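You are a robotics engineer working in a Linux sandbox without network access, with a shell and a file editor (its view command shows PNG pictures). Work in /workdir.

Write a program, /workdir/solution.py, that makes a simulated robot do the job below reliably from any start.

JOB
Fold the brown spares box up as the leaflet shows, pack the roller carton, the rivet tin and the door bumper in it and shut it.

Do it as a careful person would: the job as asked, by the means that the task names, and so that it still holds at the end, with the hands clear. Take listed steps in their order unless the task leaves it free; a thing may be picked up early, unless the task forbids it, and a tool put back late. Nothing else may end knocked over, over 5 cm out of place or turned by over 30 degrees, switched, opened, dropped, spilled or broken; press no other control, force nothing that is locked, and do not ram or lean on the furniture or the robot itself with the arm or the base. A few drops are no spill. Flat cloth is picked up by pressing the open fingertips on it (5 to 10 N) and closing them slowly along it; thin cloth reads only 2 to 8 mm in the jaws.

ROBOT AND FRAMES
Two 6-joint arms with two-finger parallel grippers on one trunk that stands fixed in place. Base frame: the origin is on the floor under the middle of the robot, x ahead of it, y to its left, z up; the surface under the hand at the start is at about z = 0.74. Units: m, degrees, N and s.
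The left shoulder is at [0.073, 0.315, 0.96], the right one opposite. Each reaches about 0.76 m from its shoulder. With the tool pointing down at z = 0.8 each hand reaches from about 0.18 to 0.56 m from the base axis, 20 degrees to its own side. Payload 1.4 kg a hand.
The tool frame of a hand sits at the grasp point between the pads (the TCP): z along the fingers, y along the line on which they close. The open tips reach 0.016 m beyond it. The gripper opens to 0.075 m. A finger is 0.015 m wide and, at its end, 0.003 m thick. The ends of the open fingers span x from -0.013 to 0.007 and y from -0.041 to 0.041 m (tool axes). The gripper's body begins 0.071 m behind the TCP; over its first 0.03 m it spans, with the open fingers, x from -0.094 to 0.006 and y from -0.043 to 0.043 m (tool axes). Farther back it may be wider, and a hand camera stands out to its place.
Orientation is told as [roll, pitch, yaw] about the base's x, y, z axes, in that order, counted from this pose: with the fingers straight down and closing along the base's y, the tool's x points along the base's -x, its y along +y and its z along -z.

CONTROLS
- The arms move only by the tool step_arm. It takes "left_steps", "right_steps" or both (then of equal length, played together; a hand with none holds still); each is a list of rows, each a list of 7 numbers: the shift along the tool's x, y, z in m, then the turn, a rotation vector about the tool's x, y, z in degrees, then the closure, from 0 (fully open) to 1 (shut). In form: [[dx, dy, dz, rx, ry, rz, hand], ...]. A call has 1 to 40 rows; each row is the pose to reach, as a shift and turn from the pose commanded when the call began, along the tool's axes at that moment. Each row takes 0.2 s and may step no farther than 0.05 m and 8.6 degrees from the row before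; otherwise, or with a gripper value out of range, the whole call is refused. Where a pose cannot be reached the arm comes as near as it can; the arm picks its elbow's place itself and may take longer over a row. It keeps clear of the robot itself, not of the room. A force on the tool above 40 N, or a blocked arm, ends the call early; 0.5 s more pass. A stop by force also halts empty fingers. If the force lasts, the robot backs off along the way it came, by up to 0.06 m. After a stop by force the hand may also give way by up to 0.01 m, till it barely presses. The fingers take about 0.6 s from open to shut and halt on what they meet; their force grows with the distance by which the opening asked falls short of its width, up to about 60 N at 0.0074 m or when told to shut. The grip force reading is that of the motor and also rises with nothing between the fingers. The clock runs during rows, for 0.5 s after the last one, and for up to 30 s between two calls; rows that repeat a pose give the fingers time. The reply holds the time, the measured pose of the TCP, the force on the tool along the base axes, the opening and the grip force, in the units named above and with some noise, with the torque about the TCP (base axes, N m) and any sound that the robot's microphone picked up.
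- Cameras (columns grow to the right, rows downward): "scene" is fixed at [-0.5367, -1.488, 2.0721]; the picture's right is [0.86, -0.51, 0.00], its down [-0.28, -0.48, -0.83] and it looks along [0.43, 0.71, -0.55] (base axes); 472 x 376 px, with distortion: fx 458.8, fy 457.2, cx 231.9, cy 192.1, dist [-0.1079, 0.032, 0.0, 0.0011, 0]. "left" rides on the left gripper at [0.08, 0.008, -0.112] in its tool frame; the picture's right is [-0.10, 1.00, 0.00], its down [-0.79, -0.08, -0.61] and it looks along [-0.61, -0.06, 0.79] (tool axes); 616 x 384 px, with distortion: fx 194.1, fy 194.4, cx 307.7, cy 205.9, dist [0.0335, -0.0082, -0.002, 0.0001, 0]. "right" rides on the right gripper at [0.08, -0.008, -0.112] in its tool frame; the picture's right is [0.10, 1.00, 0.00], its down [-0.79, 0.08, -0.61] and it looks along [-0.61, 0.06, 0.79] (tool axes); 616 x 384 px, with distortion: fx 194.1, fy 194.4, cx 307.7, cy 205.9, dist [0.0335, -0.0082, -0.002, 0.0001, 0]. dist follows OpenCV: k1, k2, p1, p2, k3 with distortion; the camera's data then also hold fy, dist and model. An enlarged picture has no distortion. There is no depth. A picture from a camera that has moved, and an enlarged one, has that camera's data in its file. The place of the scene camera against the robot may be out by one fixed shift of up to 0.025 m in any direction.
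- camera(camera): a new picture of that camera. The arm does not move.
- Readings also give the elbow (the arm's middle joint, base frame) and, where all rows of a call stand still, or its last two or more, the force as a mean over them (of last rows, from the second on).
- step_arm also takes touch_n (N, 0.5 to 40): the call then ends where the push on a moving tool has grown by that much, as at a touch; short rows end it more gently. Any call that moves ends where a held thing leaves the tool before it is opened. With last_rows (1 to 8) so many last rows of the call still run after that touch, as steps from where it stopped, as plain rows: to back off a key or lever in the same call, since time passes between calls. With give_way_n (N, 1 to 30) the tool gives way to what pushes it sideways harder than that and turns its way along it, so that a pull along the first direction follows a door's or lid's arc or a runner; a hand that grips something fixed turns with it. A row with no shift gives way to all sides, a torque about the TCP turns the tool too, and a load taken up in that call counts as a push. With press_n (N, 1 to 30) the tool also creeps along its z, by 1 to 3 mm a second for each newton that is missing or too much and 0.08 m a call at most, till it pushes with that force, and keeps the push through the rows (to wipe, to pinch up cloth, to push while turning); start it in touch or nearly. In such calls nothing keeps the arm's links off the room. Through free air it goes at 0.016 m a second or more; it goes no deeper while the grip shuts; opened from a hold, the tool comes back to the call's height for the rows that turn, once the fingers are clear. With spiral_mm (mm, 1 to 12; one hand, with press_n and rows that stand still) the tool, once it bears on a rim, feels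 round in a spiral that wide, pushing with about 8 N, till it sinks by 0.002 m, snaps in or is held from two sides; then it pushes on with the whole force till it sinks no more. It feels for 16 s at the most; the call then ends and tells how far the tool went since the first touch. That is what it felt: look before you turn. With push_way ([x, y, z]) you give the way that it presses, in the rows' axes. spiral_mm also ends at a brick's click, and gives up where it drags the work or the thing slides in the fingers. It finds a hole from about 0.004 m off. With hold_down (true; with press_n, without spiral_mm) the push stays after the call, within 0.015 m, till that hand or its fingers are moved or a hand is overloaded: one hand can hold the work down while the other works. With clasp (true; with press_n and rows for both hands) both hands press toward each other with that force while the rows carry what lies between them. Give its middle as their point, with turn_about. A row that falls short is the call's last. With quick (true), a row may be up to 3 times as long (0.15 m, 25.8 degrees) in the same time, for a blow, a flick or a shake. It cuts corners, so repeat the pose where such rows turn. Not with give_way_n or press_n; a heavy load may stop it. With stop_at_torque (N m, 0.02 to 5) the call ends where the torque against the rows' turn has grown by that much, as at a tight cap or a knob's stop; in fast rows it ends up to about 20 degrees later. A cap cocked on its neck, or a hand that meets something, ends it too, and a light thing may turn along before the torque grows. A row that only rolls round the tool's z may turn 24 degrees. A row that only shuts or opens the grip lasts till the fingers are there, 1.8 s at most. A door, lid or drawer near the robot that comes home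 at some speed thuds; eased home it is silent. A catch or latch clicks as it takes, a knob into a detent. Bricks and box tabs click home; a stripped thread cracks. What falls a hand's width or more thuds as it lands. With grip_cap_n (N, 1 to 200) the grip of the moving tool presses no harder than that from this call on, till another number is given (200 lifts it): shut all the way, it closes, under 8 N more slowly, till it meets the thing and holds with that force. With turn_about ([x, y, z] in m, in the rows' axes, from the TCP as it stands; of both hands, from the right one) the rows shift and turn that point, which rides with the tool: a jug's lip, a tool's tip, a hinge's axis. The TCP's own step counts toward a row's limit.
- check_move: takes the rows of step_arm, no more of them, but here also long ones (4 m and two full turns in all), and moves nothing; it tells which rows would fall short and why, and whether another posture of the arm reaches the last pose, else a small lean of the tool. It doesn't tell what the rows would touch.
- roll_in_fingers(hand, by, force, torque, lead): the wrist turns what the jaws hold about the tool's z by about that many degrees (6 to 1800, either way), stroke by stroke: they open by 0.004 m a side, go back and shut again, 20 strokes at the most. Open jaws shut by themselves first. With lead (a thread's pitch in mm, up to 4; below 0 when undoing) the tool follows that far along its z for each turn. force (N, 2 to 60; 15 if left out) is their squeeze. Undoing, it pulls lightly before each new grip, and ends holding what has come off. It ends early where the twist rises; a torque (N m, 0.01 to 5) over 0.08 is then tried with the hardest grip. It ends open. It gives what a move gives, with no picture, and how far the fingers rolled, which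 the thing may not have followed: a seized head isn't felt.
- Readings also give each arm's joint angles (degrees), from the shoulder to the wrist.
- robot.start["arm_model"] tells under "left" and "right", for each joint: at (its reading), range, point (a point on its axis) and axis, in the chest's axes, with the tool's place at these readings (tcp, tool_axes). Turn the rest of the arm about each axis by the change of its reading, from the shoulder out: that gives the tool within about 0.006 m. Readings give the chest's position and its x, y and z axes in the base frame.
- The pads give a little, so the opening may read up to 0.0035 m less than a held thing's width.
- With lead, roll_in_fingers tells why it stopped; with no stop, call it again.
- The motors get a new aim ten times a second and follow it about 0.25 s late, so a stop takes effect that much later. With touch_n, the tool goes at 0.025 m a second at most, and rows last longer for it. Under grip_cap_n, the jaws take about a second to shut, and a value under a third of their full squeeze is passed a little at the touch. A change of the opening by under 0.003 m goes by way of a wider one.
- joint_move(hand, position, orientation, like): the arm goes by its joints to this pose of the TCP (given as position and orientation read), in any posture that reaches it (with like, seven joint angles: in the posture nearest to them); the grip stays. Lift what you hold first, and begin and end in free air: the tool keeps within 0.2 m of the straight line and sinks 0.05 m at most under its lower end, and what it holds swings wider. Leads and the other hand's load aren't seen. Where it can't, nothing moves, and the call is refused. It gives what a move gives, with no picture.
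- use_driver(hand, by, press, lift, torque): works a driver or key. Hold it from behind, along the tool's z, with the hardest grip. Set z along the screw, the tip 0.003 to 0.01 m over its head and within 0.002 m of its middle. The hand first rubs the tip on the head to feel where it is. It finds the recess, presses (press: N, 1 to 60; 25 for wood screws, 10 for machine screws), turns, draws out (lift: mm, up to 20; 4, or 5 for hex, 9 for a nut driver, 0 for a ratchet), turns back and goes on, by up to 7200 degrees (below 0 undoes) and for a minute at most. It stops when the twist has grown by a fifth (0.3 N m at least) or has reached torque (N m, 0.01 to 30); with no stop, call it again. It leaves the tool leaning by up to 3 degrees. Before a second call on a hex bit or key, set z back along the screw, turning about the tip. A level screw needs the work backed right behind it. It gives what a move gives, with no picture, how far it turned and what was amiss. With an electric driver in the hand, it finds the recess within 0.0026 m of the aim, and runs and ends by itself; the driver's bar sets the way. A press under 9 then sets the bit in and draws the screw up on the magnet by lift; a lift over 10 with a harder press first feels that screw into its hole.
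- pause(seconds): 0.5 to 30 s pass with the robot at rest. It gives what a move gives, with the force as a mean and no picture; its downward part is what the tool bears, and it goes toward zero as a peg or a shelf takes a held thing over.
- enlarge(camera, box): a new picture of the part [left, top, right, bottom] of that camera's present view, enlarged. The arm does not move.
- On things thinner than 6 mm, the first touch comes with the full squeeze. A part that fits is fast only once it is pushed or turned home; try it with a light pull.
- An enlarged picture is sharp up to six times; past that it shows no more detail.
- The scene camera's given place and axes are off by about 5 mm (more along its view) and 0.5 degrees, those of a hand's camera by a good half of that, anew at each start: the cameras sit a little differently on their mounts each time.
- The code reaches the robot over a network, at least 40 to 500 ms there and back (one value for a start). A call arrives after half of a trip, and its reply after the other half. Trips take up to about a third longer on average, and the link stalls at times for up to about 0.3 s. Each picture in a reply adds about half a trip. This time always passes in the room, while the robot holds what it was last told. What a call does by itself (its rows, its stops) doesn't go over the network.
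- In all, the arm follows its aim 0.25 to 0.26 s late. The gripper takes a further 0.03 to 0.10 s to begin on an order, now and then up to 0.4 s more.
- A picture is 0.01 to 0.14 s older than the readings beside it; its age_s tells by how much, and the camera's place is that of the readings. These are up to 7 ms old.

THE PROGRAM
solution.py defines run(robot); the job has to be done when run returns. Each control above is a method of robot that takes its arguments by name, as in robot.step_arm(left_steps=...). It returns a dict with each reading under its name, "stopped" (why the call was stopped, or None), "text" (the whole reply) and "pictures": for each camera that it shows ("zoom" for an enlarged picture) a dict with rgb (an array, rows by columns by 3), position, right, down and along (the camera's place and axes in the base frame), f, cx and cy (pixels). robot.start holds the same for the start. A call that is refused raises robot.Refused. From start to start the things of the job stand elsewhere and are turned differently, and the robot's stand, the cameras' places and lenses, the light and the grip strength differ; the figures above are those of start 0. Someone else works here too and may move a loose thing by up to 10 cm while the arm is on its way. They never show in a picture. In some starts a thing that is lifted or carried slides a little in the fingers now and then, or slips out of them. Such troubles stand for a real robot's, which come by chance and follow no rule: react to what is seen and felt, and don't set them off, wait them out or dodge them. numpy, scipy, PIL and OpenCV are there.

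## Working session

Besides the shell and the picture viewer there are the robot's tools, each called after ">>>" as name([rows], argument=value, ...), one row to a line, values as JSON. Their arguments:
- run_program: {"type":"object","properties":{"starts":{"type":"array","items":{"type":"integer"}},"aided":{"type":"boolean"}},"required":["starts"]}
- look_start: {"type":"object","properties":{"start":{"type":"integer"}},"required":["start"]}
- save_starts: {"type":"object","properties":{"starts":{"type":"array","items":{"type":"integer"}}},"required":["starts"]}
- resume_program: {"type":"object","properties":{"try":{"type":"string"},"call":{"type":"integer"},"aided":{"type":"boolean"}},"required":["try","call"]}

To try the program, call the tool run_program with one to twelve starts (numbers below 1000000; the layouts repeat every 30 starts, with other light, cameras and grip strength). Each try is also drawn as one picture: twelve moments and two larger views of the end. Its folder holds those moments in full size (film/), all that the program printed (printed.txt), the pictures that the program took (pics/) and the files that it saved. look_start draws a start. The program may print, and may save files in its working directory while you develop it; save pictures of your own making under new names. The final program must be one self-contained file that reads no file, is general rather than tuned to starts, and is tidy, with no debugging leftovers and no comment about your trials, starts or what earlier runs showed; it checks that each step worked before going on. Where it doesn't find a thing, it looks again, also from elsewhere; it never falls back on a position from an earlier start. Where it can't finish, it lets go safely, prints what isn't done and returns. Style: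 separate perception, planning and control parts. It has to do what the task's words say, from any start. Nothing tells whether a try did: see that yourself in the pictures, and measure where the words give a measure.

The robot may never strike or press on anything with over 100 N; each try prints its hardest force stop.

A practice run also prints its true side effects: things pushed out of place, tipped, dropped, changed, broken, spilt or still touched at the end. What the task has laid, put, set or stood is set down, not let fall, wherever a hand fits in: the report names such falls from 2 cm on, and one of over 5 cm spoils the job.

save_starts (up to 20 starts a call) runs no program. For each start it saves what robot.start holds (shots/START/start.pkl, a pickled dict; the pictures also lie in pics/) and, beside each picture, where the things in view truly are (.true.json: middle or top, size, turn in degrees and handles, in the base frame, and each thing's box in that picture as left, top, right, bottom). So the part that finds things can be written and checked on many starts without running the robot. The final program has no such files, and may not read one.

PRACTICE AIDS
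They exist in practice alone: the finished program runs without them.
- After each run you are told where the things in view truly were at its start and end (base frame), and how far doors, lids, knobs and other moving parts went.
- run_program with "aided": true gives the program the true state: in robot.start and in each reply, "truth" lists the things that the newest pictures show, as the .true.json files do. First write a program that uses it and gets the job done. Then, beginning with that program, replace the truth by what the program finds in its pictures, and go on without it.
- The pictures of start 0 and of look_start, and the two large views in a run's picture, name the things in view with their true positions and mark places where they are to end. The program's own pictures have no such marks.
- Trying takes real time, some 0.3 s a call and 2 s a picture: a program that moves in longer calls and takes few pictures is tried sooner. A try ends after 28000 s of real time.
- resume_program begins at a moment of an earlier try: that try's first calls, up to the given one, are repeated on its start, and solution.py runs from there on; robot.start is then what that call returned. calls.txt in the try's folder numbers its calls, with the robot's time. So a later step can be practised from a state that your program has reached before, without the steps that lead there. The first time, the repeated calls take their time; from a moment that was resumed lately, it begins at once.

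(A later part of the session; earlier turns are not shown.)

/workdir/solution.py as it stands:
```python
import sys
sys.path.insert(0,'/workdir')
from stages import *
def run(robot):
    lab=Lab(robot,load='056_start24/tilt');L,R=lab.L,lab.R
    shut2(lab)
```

```bash
cd /workdir && cat src/c_vision.py src/c_world.py
```

```text
from b_arm import *  # build: drop
from scipy.optimize import least_squares

# ======================================================================================
# Perception
# ======================================================================================


class View:
    """A hand camera's picture with its lens, and each arm's joint angles and opening."""

    def __init__(self, picture, hand, arms):
        self.hand, self.arms, self.joints = hand, arms, arms[hand][0]
        self.rgb = cv2.GaussianBlur(np.asarray(picture["rgb"], np.float32), (0, 0), 0.7)
        self.size = np.array(self.rgb.shape[1::-1])
        self.focal = np.array([picture["f"], picture.get("fy", picture["f"])], float)
        self.centre = np.array([picture["cx"], picture["cy"]], float)
        self.dist = np.asarray(picture.get("dist", np.zeros(5)), float)
        u, _, v = np.linalg.svd(np.array([picture["right"], picture["down"], picture["along"]]).T)
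        self.told = pose(picture["position"], u @ v)

    def project(self, local):
        """Pixels of points that are given in the camera's frame."""
        depth = np.maximum(local[..., 2], 1e-4)
        x, y = local[..., 0] / depth, local[..., 1] / depth
        k1, k2, p1, p2, k3 = self.dist
        r2 = np.minimum(x * x + y * y, 4.0)
        gain = 1 + r2 * (k1 + r2 * (k2 + r2 * k3))
        bent = np.stack([x * gain + 2 * p1 * x * y + p2 * (r2 + 2 * x * x),
                         y * gain + 2 * p2 * x * y + p1 * (r2 + 2 * y * y)], -1)
        return bent * self.focal + self.centre

    def rays(self, pixels):
        """Directions in the camera's frame, of depth 1."""
        rays = np.concatenate([(pixels - self.centre) / self.focal, pixels[..., :1] * 0 + 1], -1)
        for _ in range(5):
            rays[..., :2] += (pixels - self.project(rays)) / self.focal
        return rays

    def shows(self, local, border=3):
        pixels = self.project(local)
        ahead = np.hypot(local[..., 0], local[..., 1]) < 2 * local[..., 2]
        return ahead & (pixels > border).all(-1) & (pixels < self.size - 1 - border).all(-1)

    def colours(self, pixels):
        pixels = np.clip(pixels, -10, 5000).astype(np.float32)
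        return cv2.remap(self.rgb, pixels[..., 0], pixels[..., 1], cv2.INTER_LINEAR,
                         borderMode=cv2.BORDER_REPLICATE)

    def across(self, local, along, outward):
        """Pixels of edge points and the edges' outward normals in the picture."""
        pixels = self.project(local)
        normal = unit(self.project(local + along * MM) - pixels)[:, ::-1] * [1, -1]
        side = ((self.project(local + outward * MM) - pixels) * normal).sum(1, keepdims=True)
        return pixels, np.where(side < 0, -normal, normal)


def warmth(colours):
    return (colours[..., 0] - colours[..., 2]) / (colours.sum(-1) + 30)


def redness(colours):
    return (colours[..., 0] - colours[..., 1]) / (colours.sum(-1) + 30)


def brownness(colours):
    """1 for the board's colour, 0 for grey, white, blue and red."""
    return np.clip((warmth(colours) - 0.04) / 0.08, 0, 1) * (redness(colours) < 0.2)


def table_colour(colours):
    """The middle one of the pale blue colours."""
    pale_blue = colours[np.abs(warmth(colours) + 0.09) < 0.045]
    return np.median(pale_blue if len(pale_blue) > 200 else colours.reshape(-1, 3), axis=0)


def hidden_by(balls, eye, targets, margin):
    ways, offsets = targets - eye, balls[:, :3] - eye
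    lengths = np.linalg.norm(ways, axis=1, keepdims=True)
    ahead = ways / lengths @ offsets.T
    aside = (offsets ** 2).sum(1) - ahead ** 2
    return ((aside < (balls[:, 3] + margin) ** 2) & (ahead > 0) & (ahead < lengths)).any(1)


class Canvas:
    """A view without lens distortion, on which shapes are laid to see how well they fit."""

    def __init__(self, view, camera, arms):
        self.view, self.camera, self.back = view, camera, inverse(camera)
        pixels = np.stack(np.meshgrid(*map(np.arange, view.size)), -1)
        self.rays = np.dstack([(pixels - view.centre) / view.focal, np.ones(pixels.shape[:2])])
        self.rgb = view.colours(view.project(self.rays))
        coarse = self.rays[2::4, 2::4]
        hidden = hidden_by(arms, camera[:3, 3], apply(camera, coarse.reshape(-1, 3)), 4 * MM)
        hidden = cv2.resize(hidden.reshape(coarse.shape[:2]).astype(np.float32), tuple(view.size))
        self.open = view.shows(self.rays) & (hidden == 0)
        self.light = self.rgb.mean(-1) / table_colour(self.rgb[self.open]).mean()

    def pixels(self, local):
        return local[:, :2] / np.maximum(local[:, 2:], 1e-4) * self.view.focal + self.view.centre

    def cover(self, solids):
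        """The pixels that these convex solids, each given by its corners, would take up."""
        mask = np.zeros(self.open.shape, np.uint8)
        for corners in solids:
            local = apply(self.back, corners)
            ahead, behind = local[local[:, 2] > 0.01], local[local[:, 2] <= 0.01, None]
            if len(ahead):
                share = (ahead[:, 2:] - 0.01) / (ahead - behind)[..., 2:]
                local = np.vstack([ahead, *(ahead + (behind - ahead) * share)])
                hull = cv2.convexHull(np.round(self.pixels(local) * 16).astype(np.int32))
                cv2.fillConvexPoly(mask, hull, 1, shift=4)
        return mask

    def total(self, evidence, solids):
        mask = self.cover(solids)
        return cv2.mean(evidence, mask)[0] * cv2.countNonZero(mask)

    def on_level(self, pixel, height):
        """Where the ray through a pixel meets a level plane."""
        way = self.camera[:3, :3] @ self.rays[int(pixel[1]), int(pixel[0])]
        return self.camera[:3, 3] + way * (height - self.camera[2, 3]) / min(way[2], -1e-3)


def climb(score, start, strides, halvings=4):
    """The nearest peak of a score, as its height and its place."""
    place, best = np.array(start, float), score(np.array(start, float))
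    for moves in (np.diag(strides) / 2 ** k for k in range(halvings + 1)):
        for _ in range(30):
            tries = place + np.vstack([moves, -moves])
            scores = [score(there) for there in tries]
            if max(scores) <= best:
                break
            place, best = tries[np.argmax(scores)], max(scores)
    return best, place


def _finger_outline():
    edges = [((6, 41.3, 12), (6, 45.0, -9), Y), ((6, 48.7, -19), (6, 62.3, -52), Y),
             ((-12, 37.9, 9), (-40, 39.5, -22), -Y), ((6, 38.5, 15.55), (6, 38.9, 15.55), Z)]
    rows = [np.array([mm(*a) + (mm(*b) - mm(*a)) * share, unit(mm(*b) - mm(*a)), out]) * [1, s, 1]
            for s in (1, -1) for a, b, out in edges
            for share in np.linspace(0, 1, 4 if out is Z else 10)]
    return np.transpose(rows, (1, 0, 2))


def find_mount(view, told):
    """The camera's true frame on the hand, from the outline of the open fingers."""
    points, along, outward = _finger_outline()

    def mount(x):
        return pose(x[:3] * MM) @ told @ pose(rotation=rot(x[3:]))

    x = np.zeros(6)
    for reach in (12, 6, 3, 3):
        back = inverse(mount(x))
        turn = back[:3, :3].T
        pixels, normal = view.across(apply(back, points), along @ turn, outward @ turn)
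        steps = np.arange(-reach - 1, reach + 1.01, 0.25)
        light = view.colours(pixels[:, None] + normal[:, None] * steps[:, None]).mean(-1)
        rise = light[:, 8:] - light[:, :-8]
        found = pixels + normal * steps[rise.argmax(1) + 4, None]
        normal = normal * (rise.max(1) > 10)[:, None]

        def misfit(x):
            gaps = ((view.project(apply(inverse(mount(x)), points)) - found) * normal).sum(1)
            return np.r_[gaps / 0.4, x[:3] / 4, x[3:] / 0.25]

        result = least_squares(misfit, x, loss="soft_l1")
        x = result.x
    agreeing = (np.abs(result.fun[:len(points)]) < 1.5) & normal.any(1)
    return mount(x), agreeing.mean()
from c_vision import *  # build: drop
import itertools


def _edge_samples():
    """Points along the cut edges of the flat blank: panel number, place, outward direction."""
    owners, places, outwards = [], [], []
    for number, panel in enumerate(PANELS.values()):
        for a, b in zip(panel.outline, np.roll(panel.outline, -1, 0)):
            count = int(np.linalg.norm(b - a) / (4 * MM))
            outward = unit(b - a)[::-1] * [1, -1]
            for point in np.linspace(a, b, count + 1)[1:-1]:
                beyond = np.array([point + outward * 0.5 * MM])
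                if not any(inside_outline(other.outline, beyond)[0] for other in PANELS.values()):
                    owners.append(number)
                    places.append([*point, BOARD / 2])
                    outwards.append([*outward, 0])
    return np.array(owners), np.array(places), np.array(outwards)


def _hangs_on(name, crease):
    return name is not None and (name == crease or _hangs_on(PANELS[name].parent, crease))


EDGE_OWNER, EDGE_PLACE, EDGE_OUTWARD = _edge_samples()
HANGS_ON = np.array([[_hangs_on(name, crease) for crease in CREASES] for name in PANELS])


def raised(name, frame):
    return apply(frame, PANEL_BLOCKS[list(PANELS).index(name)])[:, 2].max() > 7 * MM


class Edges:
    """The cut edges of the box that a picture should show, and where it does show them."""

    def __init__(self, view, camera, box, angles, balls):
        frames = fold(angles)
        stack = np.array([box @ frames[name] for name in PANELS])[EDGE_OWNER]
        middle = np.einsum("nij,nj->ni", stack[:, :3, :3], EDGE_PLACE) + stack[:, :3, 3]
        outward = np.einsum("nij,nj->ni", stack[:, :3, :3], EDGE_OUTWARD)
        eye, back = camera[:3, 3], inverse(camera)
        face = stack[:, :3, 2] * np.sign(((eye - middle) * stack[:, :3, 2]).sum(1))[:, None]
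        rim_shows = ((eye - middle) * outward).sum(1) > 0
        points = middle + face * BOARD * np.where(rim_shows, 0.2, 0.5)[:, None]
        pixels, normal = view.across(apply(back, points), np.cross(face, outward) @ camera[:3, :3],
                                     outward @ camera[:3, :3])

        def hit(offset):
            rays = apply(camera, view.rays(pixels + normal * offset) * apply(back, points)[:, 2:])
            return first_hit(frames, apply(inverse(box), eye), apply(inverse(box), rays))

        keep = view.shows(apply(back, points), 6) & ~hidden_by(balls, eye, points, 2 * MM)
        keep &= (np.abs(hit(-3) - 1) < 0.1) & np.isinf(hit(2.5)) & np.isinf(hit(5))
        self.owner = EDGE_OWNER[keep]
        self.points, self.pixels, self.normal = points[keep], pixels[keep], normal[keep]
        self.view, self.back = view, back
        self.flat = np.einsum("nji,nj->ni", stack[keep, :3, :3], self.points - stack[keep, :3, 3])

    def search(self, reach):
        """How far outward each edge really is (px), or nan."""
        steps = np.arange(-reach - 3, reach + 3.01, 0.5)
        colours = self.view.colours(self.pixels[:, None] + self.normal[:, None] * steps[:, None])
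        brown, warm = brownness(colours), colours[..., 0] - colours[..., 2]
        drop = (brown[:, :-12] - brown[:, 12:] > 0.5) * (warm[:, 4:-8] - warm[:, 8:-4])
        best = (drop * (1 - 0.4 * np.abs(steps[6:-6]) / reach)).argmax(1).clip(1, drop.shape[1] - 2)
        a, b, c = (drop[np.arange(len(best)), best + k] for k in (-1, 0, 1))
        offset = steps[best + 6] + np.clip(0.25 * (a - c) / np.minimum(a - 2 * b + c, -1e-3), -1, 1)
        return np.where((b > 8) & (a > 0) & (c > 0), offset, np.nan)

    def gradient(self):
        """Pixels outward for each metre that a point moves along the base's axes."""
        moved = self.view.project(apply(self.back, self.points[:, None] + np.eye(3) * 1e-4))
        return ((moved - self.pixels[:, None]) * self.normal[:, None]).sum(-1) / 1e-4


class World:
    """What is known: the arms' errors, the box's pose and its creases, with their covariance."""

    ERRORS = {"left": slice(0, 17), "right": slice(23, 40)}
    SLACK = {"left": slice(17, 23), "right": slice(40, 46)}
    BOX, ANGLES = slice(46, 52), slice(52, 66)
    SLACK_SPREAD = np.array([0.1, 0.08, 0.1, 0.2, 0.2, 0.3])

    def __init__(self):
        self.state = np.zeros(66)
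        spread = np.full(66, 0.3)
        for hand in HANDS:
            self.state[self.ERRORS[hand]] = ERROR_MEAN
            spread[self.ERRORS[hand]], spread[self.SLACK[hand]] = ERROR_SPREAD, self.SLACK_SPREAD
        spread[self.BOX] = 50, 50, 0.2, 0.1, 0.1, 10
        self.covariance = np.diag(spread ** 2)
        self.mount, self.seen_from = {}, {}
        self.room, self.things = None, []

    # ---- reading the state

    @property
    def box(self):
        x, y, z, roll, pitch, yaw = self.state[self.BOX]
        return pose(mm(x, y, z) + Z * TABLE_Z, rot([roll, pitch, 0]) @ rot(Z * yaw))

    @property
    def angles(self):
        return dict(zip(CREASES, self.state[self.ANGLES]))

    def doubt(self, crease):
        return np.sqrt(np.diag(self.covariance)[self.ANGLES][CREASES.index(crease)])

    def tool(self, hand, joints):
        return true_pose(hand, joints + self.state[self.SLACK[hand]], self.state[self.ERRORS[hand]])

    def camera(self, view):
        return self.tool(view.hand, view.joints) @ self.mount[view.hand]

    def canvas(self, view):
        return Canvas(view, self.camera(view), self.arms_in(view))

    def joints_for(self, hand, tool):
        joints = backward(hand, tool)
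        for _ in range(3):
            joints = backward(hand, tool @ inverse(self.tool(hand, joints)) @ forward(hand, joints))
        return joints

    def ground(self, place):
        """The height of what lies flat at this place: the table, or board on it."""
        local = apply(inverse(self.box), place)[None, :2]
        covered = any(inside_outline(PANELS[name].outline, local)[0]
                      for name, frame in fold(self.angles).items() if not raised(name, frame))
        return TABLE_Z + BOARD * covered

    # ---- what the hands have done

    def place_box(self, frame):
        self.state[self.BOX] = *(frame[:2, 3] / MM), 0, 0, 0, heading(frame[:, 0])

    def loosen_box(self, shift, turn):
        self.covariance[self.BOX, self.BOX] += np.diag([shift / MM, shift / MM, 0, 0, 0, turn]) ** 2

    def expect(self, crease, angle, spread):
        index = self.ANGLES.start + CREASES.index(crease)
        self.covariance[index] = self.covariance[:, index] = 0
        self.state[index], self.covariance[index, index] = angle, spread ** 2

    def forget_slack(self, hand, joints):
        moved = np.abs(joints - self.seen_from.get(hand, joints)).max()
        kept, part = 0.9 * np.exp(-moved / 15), self.SLACK[hand]
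        self.state[part] *= kept
        self.covariance[part] *= kept
        self.covariance[:, part] *= kept
        self.covariance[part, part] += np.diag(self.SLACK_SPREAD ** 2) * (1 - kept ** 2)
        self.seen_from[hand] = joints

    # ---- what the cameras show

    def observe(self, view, guess=None):
        """Fit the state to a picture. Gives the share of the expected edges that it shows."""
        self.forget_slack(view.hand, view.joints)
        prior, firmness = self.state.copy(), np.linalg.inv(self.covariance)
        twists = self._camera_twists(view)
        reach, agreeing = None, 0.0
        for turn in range(8):
            camera = self.camera(view)
            edges = Edges(view, camera, self.box, self.angles, self.arms_in(view))
            if len(edges.points) < 15:
                break
            slopes = self._slopes(edges, camera, twists)
            if reach is None:
                reach = np.clip(3 * np.sqrt((slopes @ self.covariance * slopes).sum(1).max()), 6, 24)
            if guess is not None and turn < 2:
                moved = apply(guess @ inverse(self.box), edges.points)
                offsets = ((view.project(moved) - edges.pixels) * edges.normal).sum(1)
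                weights = np.full(len(offsets), 0.05)
            else:
                offsets = edges.search(reach)
                agreeing = (np.abs(offsets) < 1).mean()
                weights = np.nan_to_num(1 / (1 + (offsets / max(reach / 5, 0.6)) ** 2))
                reach = max(3, round(reach * 0.6))
            information = firmness + slopes.T * weights @ slopes
            pull = slopes.T @ np.nan_to_num(weights * offsets) + firmness @ (prior - self.state)
            self.state += np.linalg.solve(information, pull)
        self.last = edges, offsets  # build: drop
        if agreeing < 0.4:
            self.state = prior
        else:
            self.covariance = np.linalg.inv(information)
        return agreeing

    def arms_in(self, view):
        """The parts of the arms that may hide something from this camera."""
        parts = []
        for hand, (joints, opening) in view.arms.items():
            other = hand != view.hand
            parts += [hand_balls(self.tool(hand, joints), opening, camera=other)]
            parts += [arm_balls(hand, joints)] * other
        return np.vstack(parts)

    def _camera_twists(self, view):
        """Shift and turn (radians) of the camera for each unit of the state."""
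        twists, camera = np.zeros((len(self.state), 6)), self.camera(view)
        for index in range(self.ERRORS[view.hand].start, self.SLACK[view.hand].stop):
            self.state[index] += 0.01
            moved = self.camera(view)
            self.state[index] -= 0.01
            twists[index] = *(moved - camera)[:3, 3], *np.radians(rotvec(moved @ inverse(camera)))
        return twists / 0.01

    def _slopes(self, edges, camera, twists):
        """Pixels that each edge point moves outward for each unit of the state."""
        gradient, box = edges.gradient(), self.box

        def moments(point):
            return np.cross(edges.points - point, gradient)

        slopes = -np.hstack([gradient, moments(camera[:3, 3])]) @ twists.T
        slopes[:, self.BOX] = np.hstack([gradient * MM, np.radians(moments(box[:3, 3]))])
        frames = fold(self.angles)
        for k, crease in enumerate(CREASES):
            frame, panel = box @ frames[crease], PANELS[crease]
            turning = np.radians(moments(apply(frame, panel.pivot)) @ frame[:3, :3] @ panel.axis)
            slopes[:, self.ANGLES.start + k] = turning * HANGS_ON[edges.owner, k]
        return slopes


class Chart:
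    """A picture laid out on a level plane, as seen from above. Rows run along x, columns along y."""

    def __init__(self, view, camera, corner, size, cell, height=TABLE_Z):
        self.corner, self.cell = np.asarray(corner, float), cell
        cells = np.stack(np.indices(np.round(np.array(size) / cell).astype(int)), -1)
        self.places = np.dstack([self.corner + cells * cell, np.full(cells.shape[:2], height)])
        local = apply(inverse(camera), self.places)
        self.seen = view.shows(local)
        self.rgb = view.colours(view.project(local))


def find_blank(view, camera):
    """Where the flat blank lies if the camera is where it seems to be, and how well it fits."""
    chart = Chart(view, camera, (-0.25, -0.9), (1.3, 1.8), 5 * MM)
    light = chart.rgb.mean(-1)
    telling = chart.seen & (light > 0.55 * np.median(light[chart.seen]))
    evidence = ((2 * brownness(chart.rgb) - 1) * telling).astype(np.float32)
    half, best = 72, (0.0, None)
    for yaw in range(-180, 180, 4):
        shape = np.zeros((2 * half + 1,) * 2, np.float32)
        for panel in PANELS.values():
            corners = panel.outline @ rot(Z * yaw)[:2, :2].T / chart.cell + half
            cv2.fillPoly(shape, [np.round(corners[:, ::-1]).astype(np.int32)], 1.0)
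        template = 2 * shape - cv2.dilate(shape, np.ones((13, 13), np.uint8))
        fit = cv2.matchTemplate(evidence, template / np.abs(template).sum(), cv2.TM_CCORR)
        row, column = np.unravel_index(fit.argmax(), fit.shape)
        if fit.max() > best[0]:
            best = fit.max(), pose(chart.places[row + half, column + half], rot(Z * yaw))
    return best


PANEL_CORNERS = {name: np.array([[x, y, z] for x, y in panel.outline for z in (MM / 2, BOARD - MM / 2)])
                 for name, panel in PANELS.items()}


class BoxMatch:
    """Tells how well a box of any pose and folding would explain a view."""

    def __init__(self, canvas):
        self.canvas = canvas
        self.board = ((2 * brownness(canvas.rgb) - 1) * canvas.open).astype(np.float32)
        down, right = np.gradient(np.log(canvas.rgb + 20), axis=(0, 1))
        products = np.dstack([(a * b).mean(-1) for a in (right, down) for b in (right, down)])
        self.contrast = cv2.GaussianBlur(products, (0, 0), 1.5).reshape(*canvas.open.shape, 2, 2)

    def area(self, box, angles):
        """The board-coloured pixels that the box would cover, less the others."""
        frames = fold(angles)
        return self.canvas.total(self.board, [apply(box @ frames[name], corners)
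                                              for name, corners in PANEL_CORNERS.items()])

    def rims(self, box, angles):
        """The pixels along the cut edges in sight that show a line, less the others."""
        frames, canvas = fold(angles), self.canvas
        stack = np.array([frames[name] for name in PANELS])[EDGE_OWNER]
        points = np.einsum("nij,nj->ni", stack[:, :3, :3], EDGE_PLACE) + stack[:, :3, 3]
        along = np.einsum("nij,nj->ni", stack[:, :3, :3], np.cross(EDGE_OUTWARD, Z)) * 2 * MM
        keep = first_hit(frames, apply(inverse(box), canvas.camera[:3, 3]), points) > 0.99
        keep &= canvas.view.shows(apply(canvas.back @ box, points))
        a, b = (canvas.pixels(apply(canvas.back @ box, (points + s * along)[keep])) for s in (-1, 1))
        columns, rows = np.clip(np.round((a + b) / 2), 0, canvas.view.size - 1).astype(int).T
        normal = unit(b - a)[:, ::-1] * [1, -1]
        strength = np.sqrt(np.einsum("ni,nij,nj->n", normal, self.contrast[rows, columns], normal) + 1e-9)
        drawn = np.zeros_like(self.board)
        for start, end, value in zip(a.round(), b.round(), np.minimum(strength / 0.05, 1) - 0.5):
            cv2.line(drawn, tuple(map(int, start)), tuple(map(int, end)), float(value), 4)
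        return drawn[canvas.open].sum()

    def score(self, box, angles):
        return self.area(box, angles) + 2.5 * self.rims(box, angles)


def search_pose(world, matches, spread):
    """Put the box where it covers most of the board in these views, starting out this far apart."""
    def placed(x):
        return world.box @ pose([*x[:2], 0], rot(Z * x[2]))

    def area(x):
        return sum(match.area(placed(x), angles) for match in matches)

    angles = world.angles
    starts = {(x * spread, y * spread, 0.0) for x in (-1, 0, 1) for y in (-1, 0, 1)}
    peaks = [climb(area, start, (8 * MM, 8 * MM, 4), 3) for start in starts]
    world.place_box(placed(max(peaks, key=lambda peak: peak[0])[1]))


def search_angles(world, matches, creases):
    """Set these creases to the angles that best explain the views."""
    def score(values):
        angles = {**expected, **dict(zip(creases, values))}
        surprise = np.minimum(np.abs(values - start), 30).sum()
        return sum(match.score(box, angles) for match in matches) - 3 * surprise

    box, expected = world.box, world.angles
    start = np.array([expected[crease] for crease in creases])
    grid = itertools.product(range(0, 111, (3, 8, 14)[len(creases) - 1]), repeat=len(creases))
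    likeliest = sorted(map(np.array, grid), key=score)[-3:]
    peaks = [climb(score, values, [4.0] * len(creases), 2) for values in [start] + likeliest]
    for crease, angle in zip(creases, max(peaks, key=lambda peak: peak[0])[1]):
        world.expect(crease, angle, 3)
```

```bash
cd /workdir && cat src/c_things.py; cat dev.py; cat dry.py
```

```text
from c_world import *  # build: drop


class Room:
    """The bounds of the blue table and the place of the leaflet that leans back on it."""

    LEAFLET_LEAN = 20
    CELL = 5 * MM

    def __init__(self, world, views):
        tables, feet = [], []
        for view in views:
            chart = Chart(view, world.camera(view), (0.1, -0.9), (0.8, 1.6), self.CELL)
            colour = table_colour(chart.rgb[40:90, 100:240][chart.seen[40:90, 100:240]])
            light, tint = chart.rgb.mean(-1) / colour.mean(), warmth(chart.rgb) - warmth(colour)
            table = chart.seen & (np.abs(tint) < 0.035) & (light > 0.55)
            paper = chart.seen & (tint > 0.06) & (brownness(chart.rgb) < 0.4) & (light > 0.9)
            ends = table[:-6] & table[1:-5] & table[2:-4] & paper[4:-2] & paper[5:-1] & paper[6:]
            tables.append(cv2.erode(table.astype(np.uint8), np.ones((3, 3), np.uint8)))
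            feet.append(chart.places[3:-3][ends])
        table, xs, ys = np.any(tables, 0), chart.places[:, 0, 0], chart.places[0, :, 1]
        self.near, self.far = self._run(xs, table.sum(1) > 40)
        self.right, self.left = self._run(ys, table.sum(0) > 30)
        feet = np.vstack(feet)
        feet = feet[(feet[:, 0] > self.near + 0.25) & (feet[:, 0] < self.far - 0.06)]
        feet = feet[(feet[:, 1] > self.right + 0.04) & (feet[:, 1] < self.left - 0.04)]
        self.foot, self.span = self.far, (self.right, self.left)
        if len(feet) > 20:
            self.foot = np.percentile(feet[:, 0], 20)
            self.span = np.percentile(feet[np.abs(feet[:, 0] - self.foot) < 0.025, 1], [0.5, 99.5])

    @staticmethod
    def _run(places, covered):
        lasting = places[cv2.erode(covered.astype(np.uint8), np.ones((9, 1), np.uint8)).ravel() > 0]
        if not len(lasting):
            raise Trouble("the table is not in sight")
        return lasting.min() - 5 * Room.CELL, lasting.max() + 5 * Room.CELL

    def on_table(self, place, margin):
        return (self.near + margin < place[0] < self.far - margin
                and self.right + margin < place[1] < self.left - margin)

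    def gaps(self, balls):
        """To the leaflet, the wall and whatever may stand on the neighbouring tables."""
        x, y, height = balls[:, 0], balls[:, 1], balls[:, 2] - TABLE_Z
        leaflet = np.max([(self.foot - x) * cos(self.LEAFLET_LEAN) + height * sin(self.LEAFLET_LEAN),
                          self.span[0] - y, y - self.span[1]], 0)
        neighbours = np.maximum(np.minimum(self.left - y, y - self.right) + 0.05, height - 0.13)
        return np.min([leaflet, neighbours, self.far - x], 0) - balls[:, 3]


class Thing:
    """Something to pack. Its frame lies under its middle, with x along its longer side."""

    def __init__(self, name, size, slot, coloured, is_round=False):
        self.name, self.size, self.slot = name, mm(*size), mm(*slot, 0) + Z * BOARD
        self.coloured, self.is_round = coloured, is_round
        self.rests = [self.size] if is_round else [self.size, self.size[[0, 2, 1]]]
        self.frame = None

    def corners(self, frame, size):
        """The corners of its coloured part; of a tin that is the lid."""
        if self.is_round:
            turns = np.arange(0, 360, 20)
            shape = [(cos(turn) / 2, sin(turn) / 2, z) for turn in turns for z in (0.8, 1)]
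        else:
            shape = list(itertools.product((-0.5, 0.5), (-0.5, 0.5), (0, 1)))
        return apply(frame, np.array(shape) * size)

    def balls(self, frame):
        radius = min(self.size) / 2
        spans = [np.linspace(-1, 1, 4) * (side / 2 - 0.7 * radius) for side in self.size[:2]]
        return carried(frame, np.array([[x, y, z, radius] for x in spans[0] for y in spans[1]
                                        for z in {radius, self.size[2] - radius}]))

    def gaps(self, balls):
        block = np.array([[-0.5, -0.5, 0], [0.5, 0.5, 1]]) * self.size
        return gaps_to_block(carried(inverse(self.frame), balls), block)


def blue_or_label(canvas):
    blue = warmth(canvas.rgb) < -0.2
    beside = cv2.dilate(blue.astype(np.uint8), np.ones((61, 61), np.uint8)) > 0
    return blue | beside & (np.abs(warmth(canvas.rgb)) < 0.045) & (canvas.light > 1.05)


def red(canvas):
    return redness(canvas.rgb) > 0.16


def black(canvas):
    return (canvas.light < 0.42) & (np.abs(warmth(canvas.rgb)) < 0.1)


def things_to_pack():
    return [Thing("roller carton", (75, 48, 22), (-30, 16), blue_or_label),
            Thing("rivet tin", (46, 46, 20), (46, 18), red, is_round=True),
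            Thing("door bumper", (60, 26, 21), (0, -35), black)]


class Sighting:
    """Where a thing's shape fits a patch of its colour, and how well."""

    def __init__(self, world, canvas, thing, patch, unknown):
        evidence = np.where(patch, 1, np.where(unknown, 0, -1)).astype(np.float32)
        middle = canvas.on_level(np.argwhere(patch).mean(0)[::-1], TABLE_Z + 0.7 * min(thing.size))
        ground = world.ground(middle)

        def frame(x):
            return pose([*x[:2], ground], rot(Z * x[2]))

        def fit(size, yaw):
            score, x = climb(lambda x: canvas.total(evidence, [thing.corners(frame(x), size)]),
                             [*middle[:2], yaw], (6 * MM, 6 * MM, 16), 3)
            return score * (1 if size is thing.rests[0] else 0.92), frame(x), size

        fits = [fit(size, yaw) for size in thing.rests for yaw in range(0, 180, 180 if thing.is_round else 60)]
        _, self.frame, self.size = max(fits, key=lambda result: result[0])
        cover = canvas.cover([thing.corners(self.frame, self.size)]) > 0
        self.area = (cover & patch).sum()
        self.overlap = self.area / (cover & ~unknown | patch).sum()
        inside = canvas.view.shows(apply(canvas.back, thing.corners(self.frame, self.size))).mean()
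        self.shown = inside * self.area / max(cover.sum(), 1)

    @property
    def merit(self):
        return (self.overlap * self.shown) ** 4 * self.area ** 0.5


def sightings(world, canvas, thing):
    """The places on the table at which this view plainly shows the thing."""
    walls = canvas.cover([apply(world.box @ frame, PANEL_CORNERS[name])
                          for name, frame in fold(world.angles).items() if raised(name, frame)])
    unknown = ~canvas.open | (walls > 0)
    mask = cv2.morphologyEx((thing.coloured(canvas) & canvas.open).astype(np.uint8),
                            cv2.MORPH_CLOSE, np.ones((5, 5), np.uint8))
    for contour in cv2.findContours(mask, cv2.RETR_EXTERNAL, cv2.CHAIN_APPROX_NONE)[0]:
        middle = canvas.on_level(contour[:, 0].mean(0), TABLE_Z + 0.7 * min(thing.size))
        if cv2.contourArea(contour) < 25 or not world.room.on_table(middle, 0):
            continue
        patch = cv2.drawContours(np.zeros_like(mask), [contour], 0, 1, cv2.FILLED) > 0
        usual = canvas.cover([thing.corners(pose([*middle[:2], TABLE_Z]), thing.rests[0])]).sum()
        if 0.35 * usual < patch.sum() < 2 * usual:
            sighting = Sighting(world, canvas, thing, patch, unknown)
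            if sighting.overlap > 0.68 and sighting.shown > 0.55:
                yield sighting
"""experiment helpers (aided)"""
import sys,pickle
sys.path[:0]=['/workdir','/workdir/src']
from e_control import *
np.set_printoptions(precision=1,suppress=True,linewidth=170)
TN={'lid flap':'flap','inner wall':'inner','wall top':'top','front wall':'front','back wall':'back','lid':'lid'}
for w,t in(('left','+'),('right','-')):
    TN.update({w+' side':'side'+t,w+' lid wing':'wing'+t,w+' front ear':'front ear'+t,w+' back ear':'back ear'+t})
def true_state(truth,old=None):
    T={t['name'][17:]:t for t in truth if t['name'].startswith('brown')}
    A=dict(old or {});A.update({TN[k]:t['now'] for k,t in T.items() if k in TN});F=fold(A)
    def known(n):
        p=PANELS[n].parent
        return p=='floor' or (any(TN.get(k)==p for k in T) and known(p))
    a=[apply(F[TN[k]],PANELS[TN[k]].pivot) for k in T if k in TN and known(TN[k])];b=[T[k]['pivot'] for k in T if k in TN and known(TN[k])]
    if '' in T:a.append([0,0,0]);b.append(T['']['centre'])
    if len(a)<2:return None,A
    a=np.array(a)[:,:2]@[1,1j];b=np.array(b)[:,:2]@[1,1j]
    w=((b-b.mean())*np.conj(a-a.mean())).sum();w/=abs(w);c=b.mean()-w*a.mean()
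    return pose([c.real,c.imag,.74],rot(Z*np.degrees(np.angle(w)))),A
class W:
    def __init__(s,run=None,foot=.635):
        s.foot=foot;s.angles={};s.box=pose([.38,0,.74])
        if run:s.err,s.mount=pickle.load(open(f'/workdir/runs/{run}/W.pkl','rb'))
        else:s.err={h:ERROR_MEAN for h in HANDS}
    def tool(s,h,j): return true_pose(h,j,s.err[h])
    def joints_for(s,h,tool):
        nominal=tool
        for _ in range(3):
            j=backward(h,nominal);nominal=tool@inverse(s.tool(h,j))@forward(h,j)
        return backward(h,nominal)
    def gap_to_things(s,b): return ((s.foot-b[:,0])*cos(20)+(b[:,2]-.74)*sin(20)-b[:,3]).min()
def search(w,jobs,cap=.03,keep=40,show=3):
    """jobs: (hand, fn(R)->steps in box frame, azimuths, leans x, leans y)"""
    O=[]
    for h,fn,*grid in jobs:
        o=[]
        for c in itertools.product(*grid):
            st=[t.within(w.box) for t in fn(attitude(*c))];st=[st[i] for i in sorted(set(np.linspace(0,len(st)-1,7).round().astype(int)))]
            if min(joint_margin(backward(h,t.tool)) for t in st)<-5:continue
            P=[Posture(w,h,w.joints_for(h,t.tool),t.opening,t.push) for t in st];rs=[p.rooms(t.angles,True) for p,t in zip(P,st)];room={k:min(r[k] for r in rs) for k in rs[0]};o.append((min(room.values()),c,P,room))
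        o.sort(key=lambda x:-x[0]);O.append(o)
        if not o:print('none for',h);return
    f=lambda x:(x[1],{k[:2]:round(v*1000) for k,v in x[3].items()})
    if len(O)==1:
        for x in O[0][:show]:print(f(x))
        return
    O=[[x for x in o if x[0]>min(cap,o[0][0])-.015] for o in O];O=[o[::max(1,len(o)//keep)] for o in O]
    res=[]
    for a in O[0]:
        for b in O[1]:
            g=min(p.gap_to(b[2][-1]) for p in a[2]);res.append((min(g,a[0],b[0],cap)+.05*(min(g,.06)+a[0]+b[0]),g,a,b))
    res.sort(key=lambda x:-x[0])
    for _,g,a,b in res[:show]:print('gap',round(g*1000),f(a),f(b))
class Spy:
    def __init__(s,robot): s.robot=robot;s.start=robot.start;s.Refused=robot.Refused;s.last=robot.start;s.n=0
    def __getattr__(s,n):
        def f(**k):
            s.last=getattr(s.robot,n)(**k);s.n+=1
            open('texts.txt','a').write(f'--- {s.n} {n} {s.last.get("stopped")}\n'+s.last['text']+'\n')
            for l in s.last['text'].splitlines():
                if any(w in l for w in('click','thud','heard','sound')):print('  <<',l[:120],'>>')
            return s.last
        return f
ori=attitude
LOOKS=[((.33,.08,.93),(0,0,0)),((.36,.05,.86),(-90,0,15)),((.44,0,.85),(-130,0,15)),((.33,-.05,.83),(-20,-20,20)),((.28,.05,.81),(-60,5,0))]
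class Lab:
    def __init__(s,robot,load=None):
        s.robot=Spy(robot);s.shots=[];s.A={};s.gauge=np.eye(4);s.T=None
        if load:
            s.w,arms,s.A,s.gauge,s.T,n=pickle.load(open('/workdir/runs/'+load+'.pkl','rb'));s.rig=Rig(s.robot,s.w)
            s.rig.arms=arms;s.robot.n=n
            if type(robot).__name__=='Mock':robot.T={h:a.told for h,a in arms.items()}
            s.L,s.R=s.rig.arms.values();s.sync();return
        w=s.w=World();rig=s.rig=Rig(s.robot,w);s.L,s.R=rig.arms.values();V={}
        for h in HANDS:
            v=V[h]=rig.view(h,robot.start);w.mount[h],q=find_mount(v,inverse(rig.arms[h].reading)@v.told)
        F=sorted([(*find_blank(V[h],w.camera(V[h])),h) for h in HANDS],key=lambda f:-f[0]);w.place_box(F[0][1])
        for q,B,h in F:
            if q>.4:w.observe(V[h],inverse(w.camera(V[h]))@B)
        for h,k in zip(HANDS,(1,-1)):
            o=HANDS[k>0];rig.travel(**{o:Step(w.tool(o,REST[o]),.075)})
            for p,a in LOOKS:
                f=lambda R:[Step(inverse(w.box)@pose([p[0],w.box[1,3]+.02*k+p[1]*k,p[2]],R),.075)]
                R,=choose_attitudes(w,Job(h,f,np.multiply(a,[k,1,k])));rig.travel(**{h:f(R)[0].within(w.box)});s.look(h)
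        s.peek();s.gauge=w.box@inverse(s.T);print('gauge',(w.box-s.T)[:3,3]*1000,rotvec(s.gauge));s.sync();s.save('cal')
    def save(s,name):
        pickle.dump((s.w,s.rig.arms,s.A,s.gauge,s.T,s.robot.n),open(name+'.pkl','wb'));print('saved',name,'at call',s.robot.n)
    def look(s,h):
        a=s.rig.arms[h];v=s.rig.view(h);T=inverse(s.w.box)@a.tool;q=s.w.observe(v);print('  look',h[0],round(q,2),len(s.w.last[1]),(inverse(s.w.box)@a.tool-T)[:3,3]*1000);return v
    def peek(s):
        B,s.A=true_state(s.robot.last['truth'],s.A)
        if B is not None:s.T=s.gauge@B
    def sync(s):
        s.peek();s.B=s.T;s.w.place_box(s.T)
        for n,a in s.A.items():s.w.expect(n,a,.3)
    def run(s,a,steps): return a.follow([t.within(s.B) for t in steps])
    def goto(s,*pairs): s.rig.travel(**{a.hand:t.within(s.B) for a,t in zip(pairs[::2],pairs[1::2])})
    def snap(s,*hands):
        for h in hands or HANDS:
            v=s.rig.view(h);s.peek();s.shots.append((v,s.T,dict(s.A),pickle.dumps(s.w)))
        pickle.dump(s.shots,open('S.pkl','wb'))
    def at(s,p,R,tip=TIP): return s.B@pose(mm(*p)-R@tip,R)
    def go(s,tag=None,a=None,names=(),tip=TIP,**o):
        s.rig.play(**o);s.peek()
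        if tag is None:return
        D=inverse(s.B)@s.T
        print(tag,'tip',(apply(inverse(s.T)@a.tool,tip)*1000).round(1),'f',(s.B[:3,:3].T@a.exerted).round(),'op',round(a.opening*1000),[s.A.get(n) for n in names],'box',(D[:2,3]*1000).round(),round(rotvec(D)[2]))
"""kinematic dry run of an experiment script: python dry.py [start]"""
import sys,runpy,os
sys.path.insert(0,'/workdir')
from dev import *
import dev
class Mock:
    class Refused(Exception):pass
    def __init__(s,n):
        s.start=pickle.load(open(f'/workdir/shots/{n}/start.pkl','rb'));s.start['truth']=[];s.r=dict(s.start,text='',stopped=None);s.n=0
        s.T={h:Arm(h,None,s.start).reading for h in HANDS};s.op={h:.075 for h in HANDS}
    def step_arm(s,**k):
        s.n+=1;base=dict(s.T);hs=[h for h in HANDS if h+'_steps' in k];worst={}
        for i in range(len(k[hs[0]+'_steps'])):
            for h in hs:
                r=k[h+'_steps'][i];s.T[h]=base[h]@pose(r[:3],rot(r[3:6]));s.op[h]=(1-r[6])*.075
            b={h:told_balls(h,backward(h,s.T[h])) for h in HANDS}
            for key,v in[('arms',gap_between(*b.values()))]+[('plat '+h,gaps_to_block(b[h],PLATFORM).min()) for h in hs]+[('joint '+h,spare_travel(backward(h,s.T[h]))+.005) for h in hs]:
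                if v<worst.get(key,(.015,))[0]:worst[key]=(v,i+1)
        if worst:print('   !! call',s.n,{k:(round(v*1000),i) for k,(v,i) in worst.items()},file=sys.stderr)
        for h in hs:
            s.r[h+'_position']=s.T[h][:3,3];s.r[h+'_orientation']=Rotation.from_matrix(s.T[h][:3,:3]@DOWN).as_euler('xyz',degrees=True);s.r[h+'_opening']=s.op[h]
        return dict(s.r)
    def camera(s,**k):return s.start
    def check_move(s,**k):return dict(s.r)
    pause=check_move
def peek(s):
    s.T=getattr(s,'mockT',None)
    if s.T is None:s.T=eval(os.environ.get("BOX","pose([.384,-.029,.74],rot(Z*1.5))"))
    for n in CREASES:s.A.setdefault(n,0)
Lab.peek=peek
World.observe=lambda s,v,g=None:(setattr(s,'last',(0,[])),1)[1]
os.chdir('/tmp');out=sys.stdout
class F:
    def write(s,t):
        if any(w in t for w in('reach','way','room','attit')):out.write(t+'\n')
    def flush(s):pass
if '-v' not in sys.argv:sys.stdout=F()
runpy.run_path('/workdir/solution.py')['run'](Mock(24))
```

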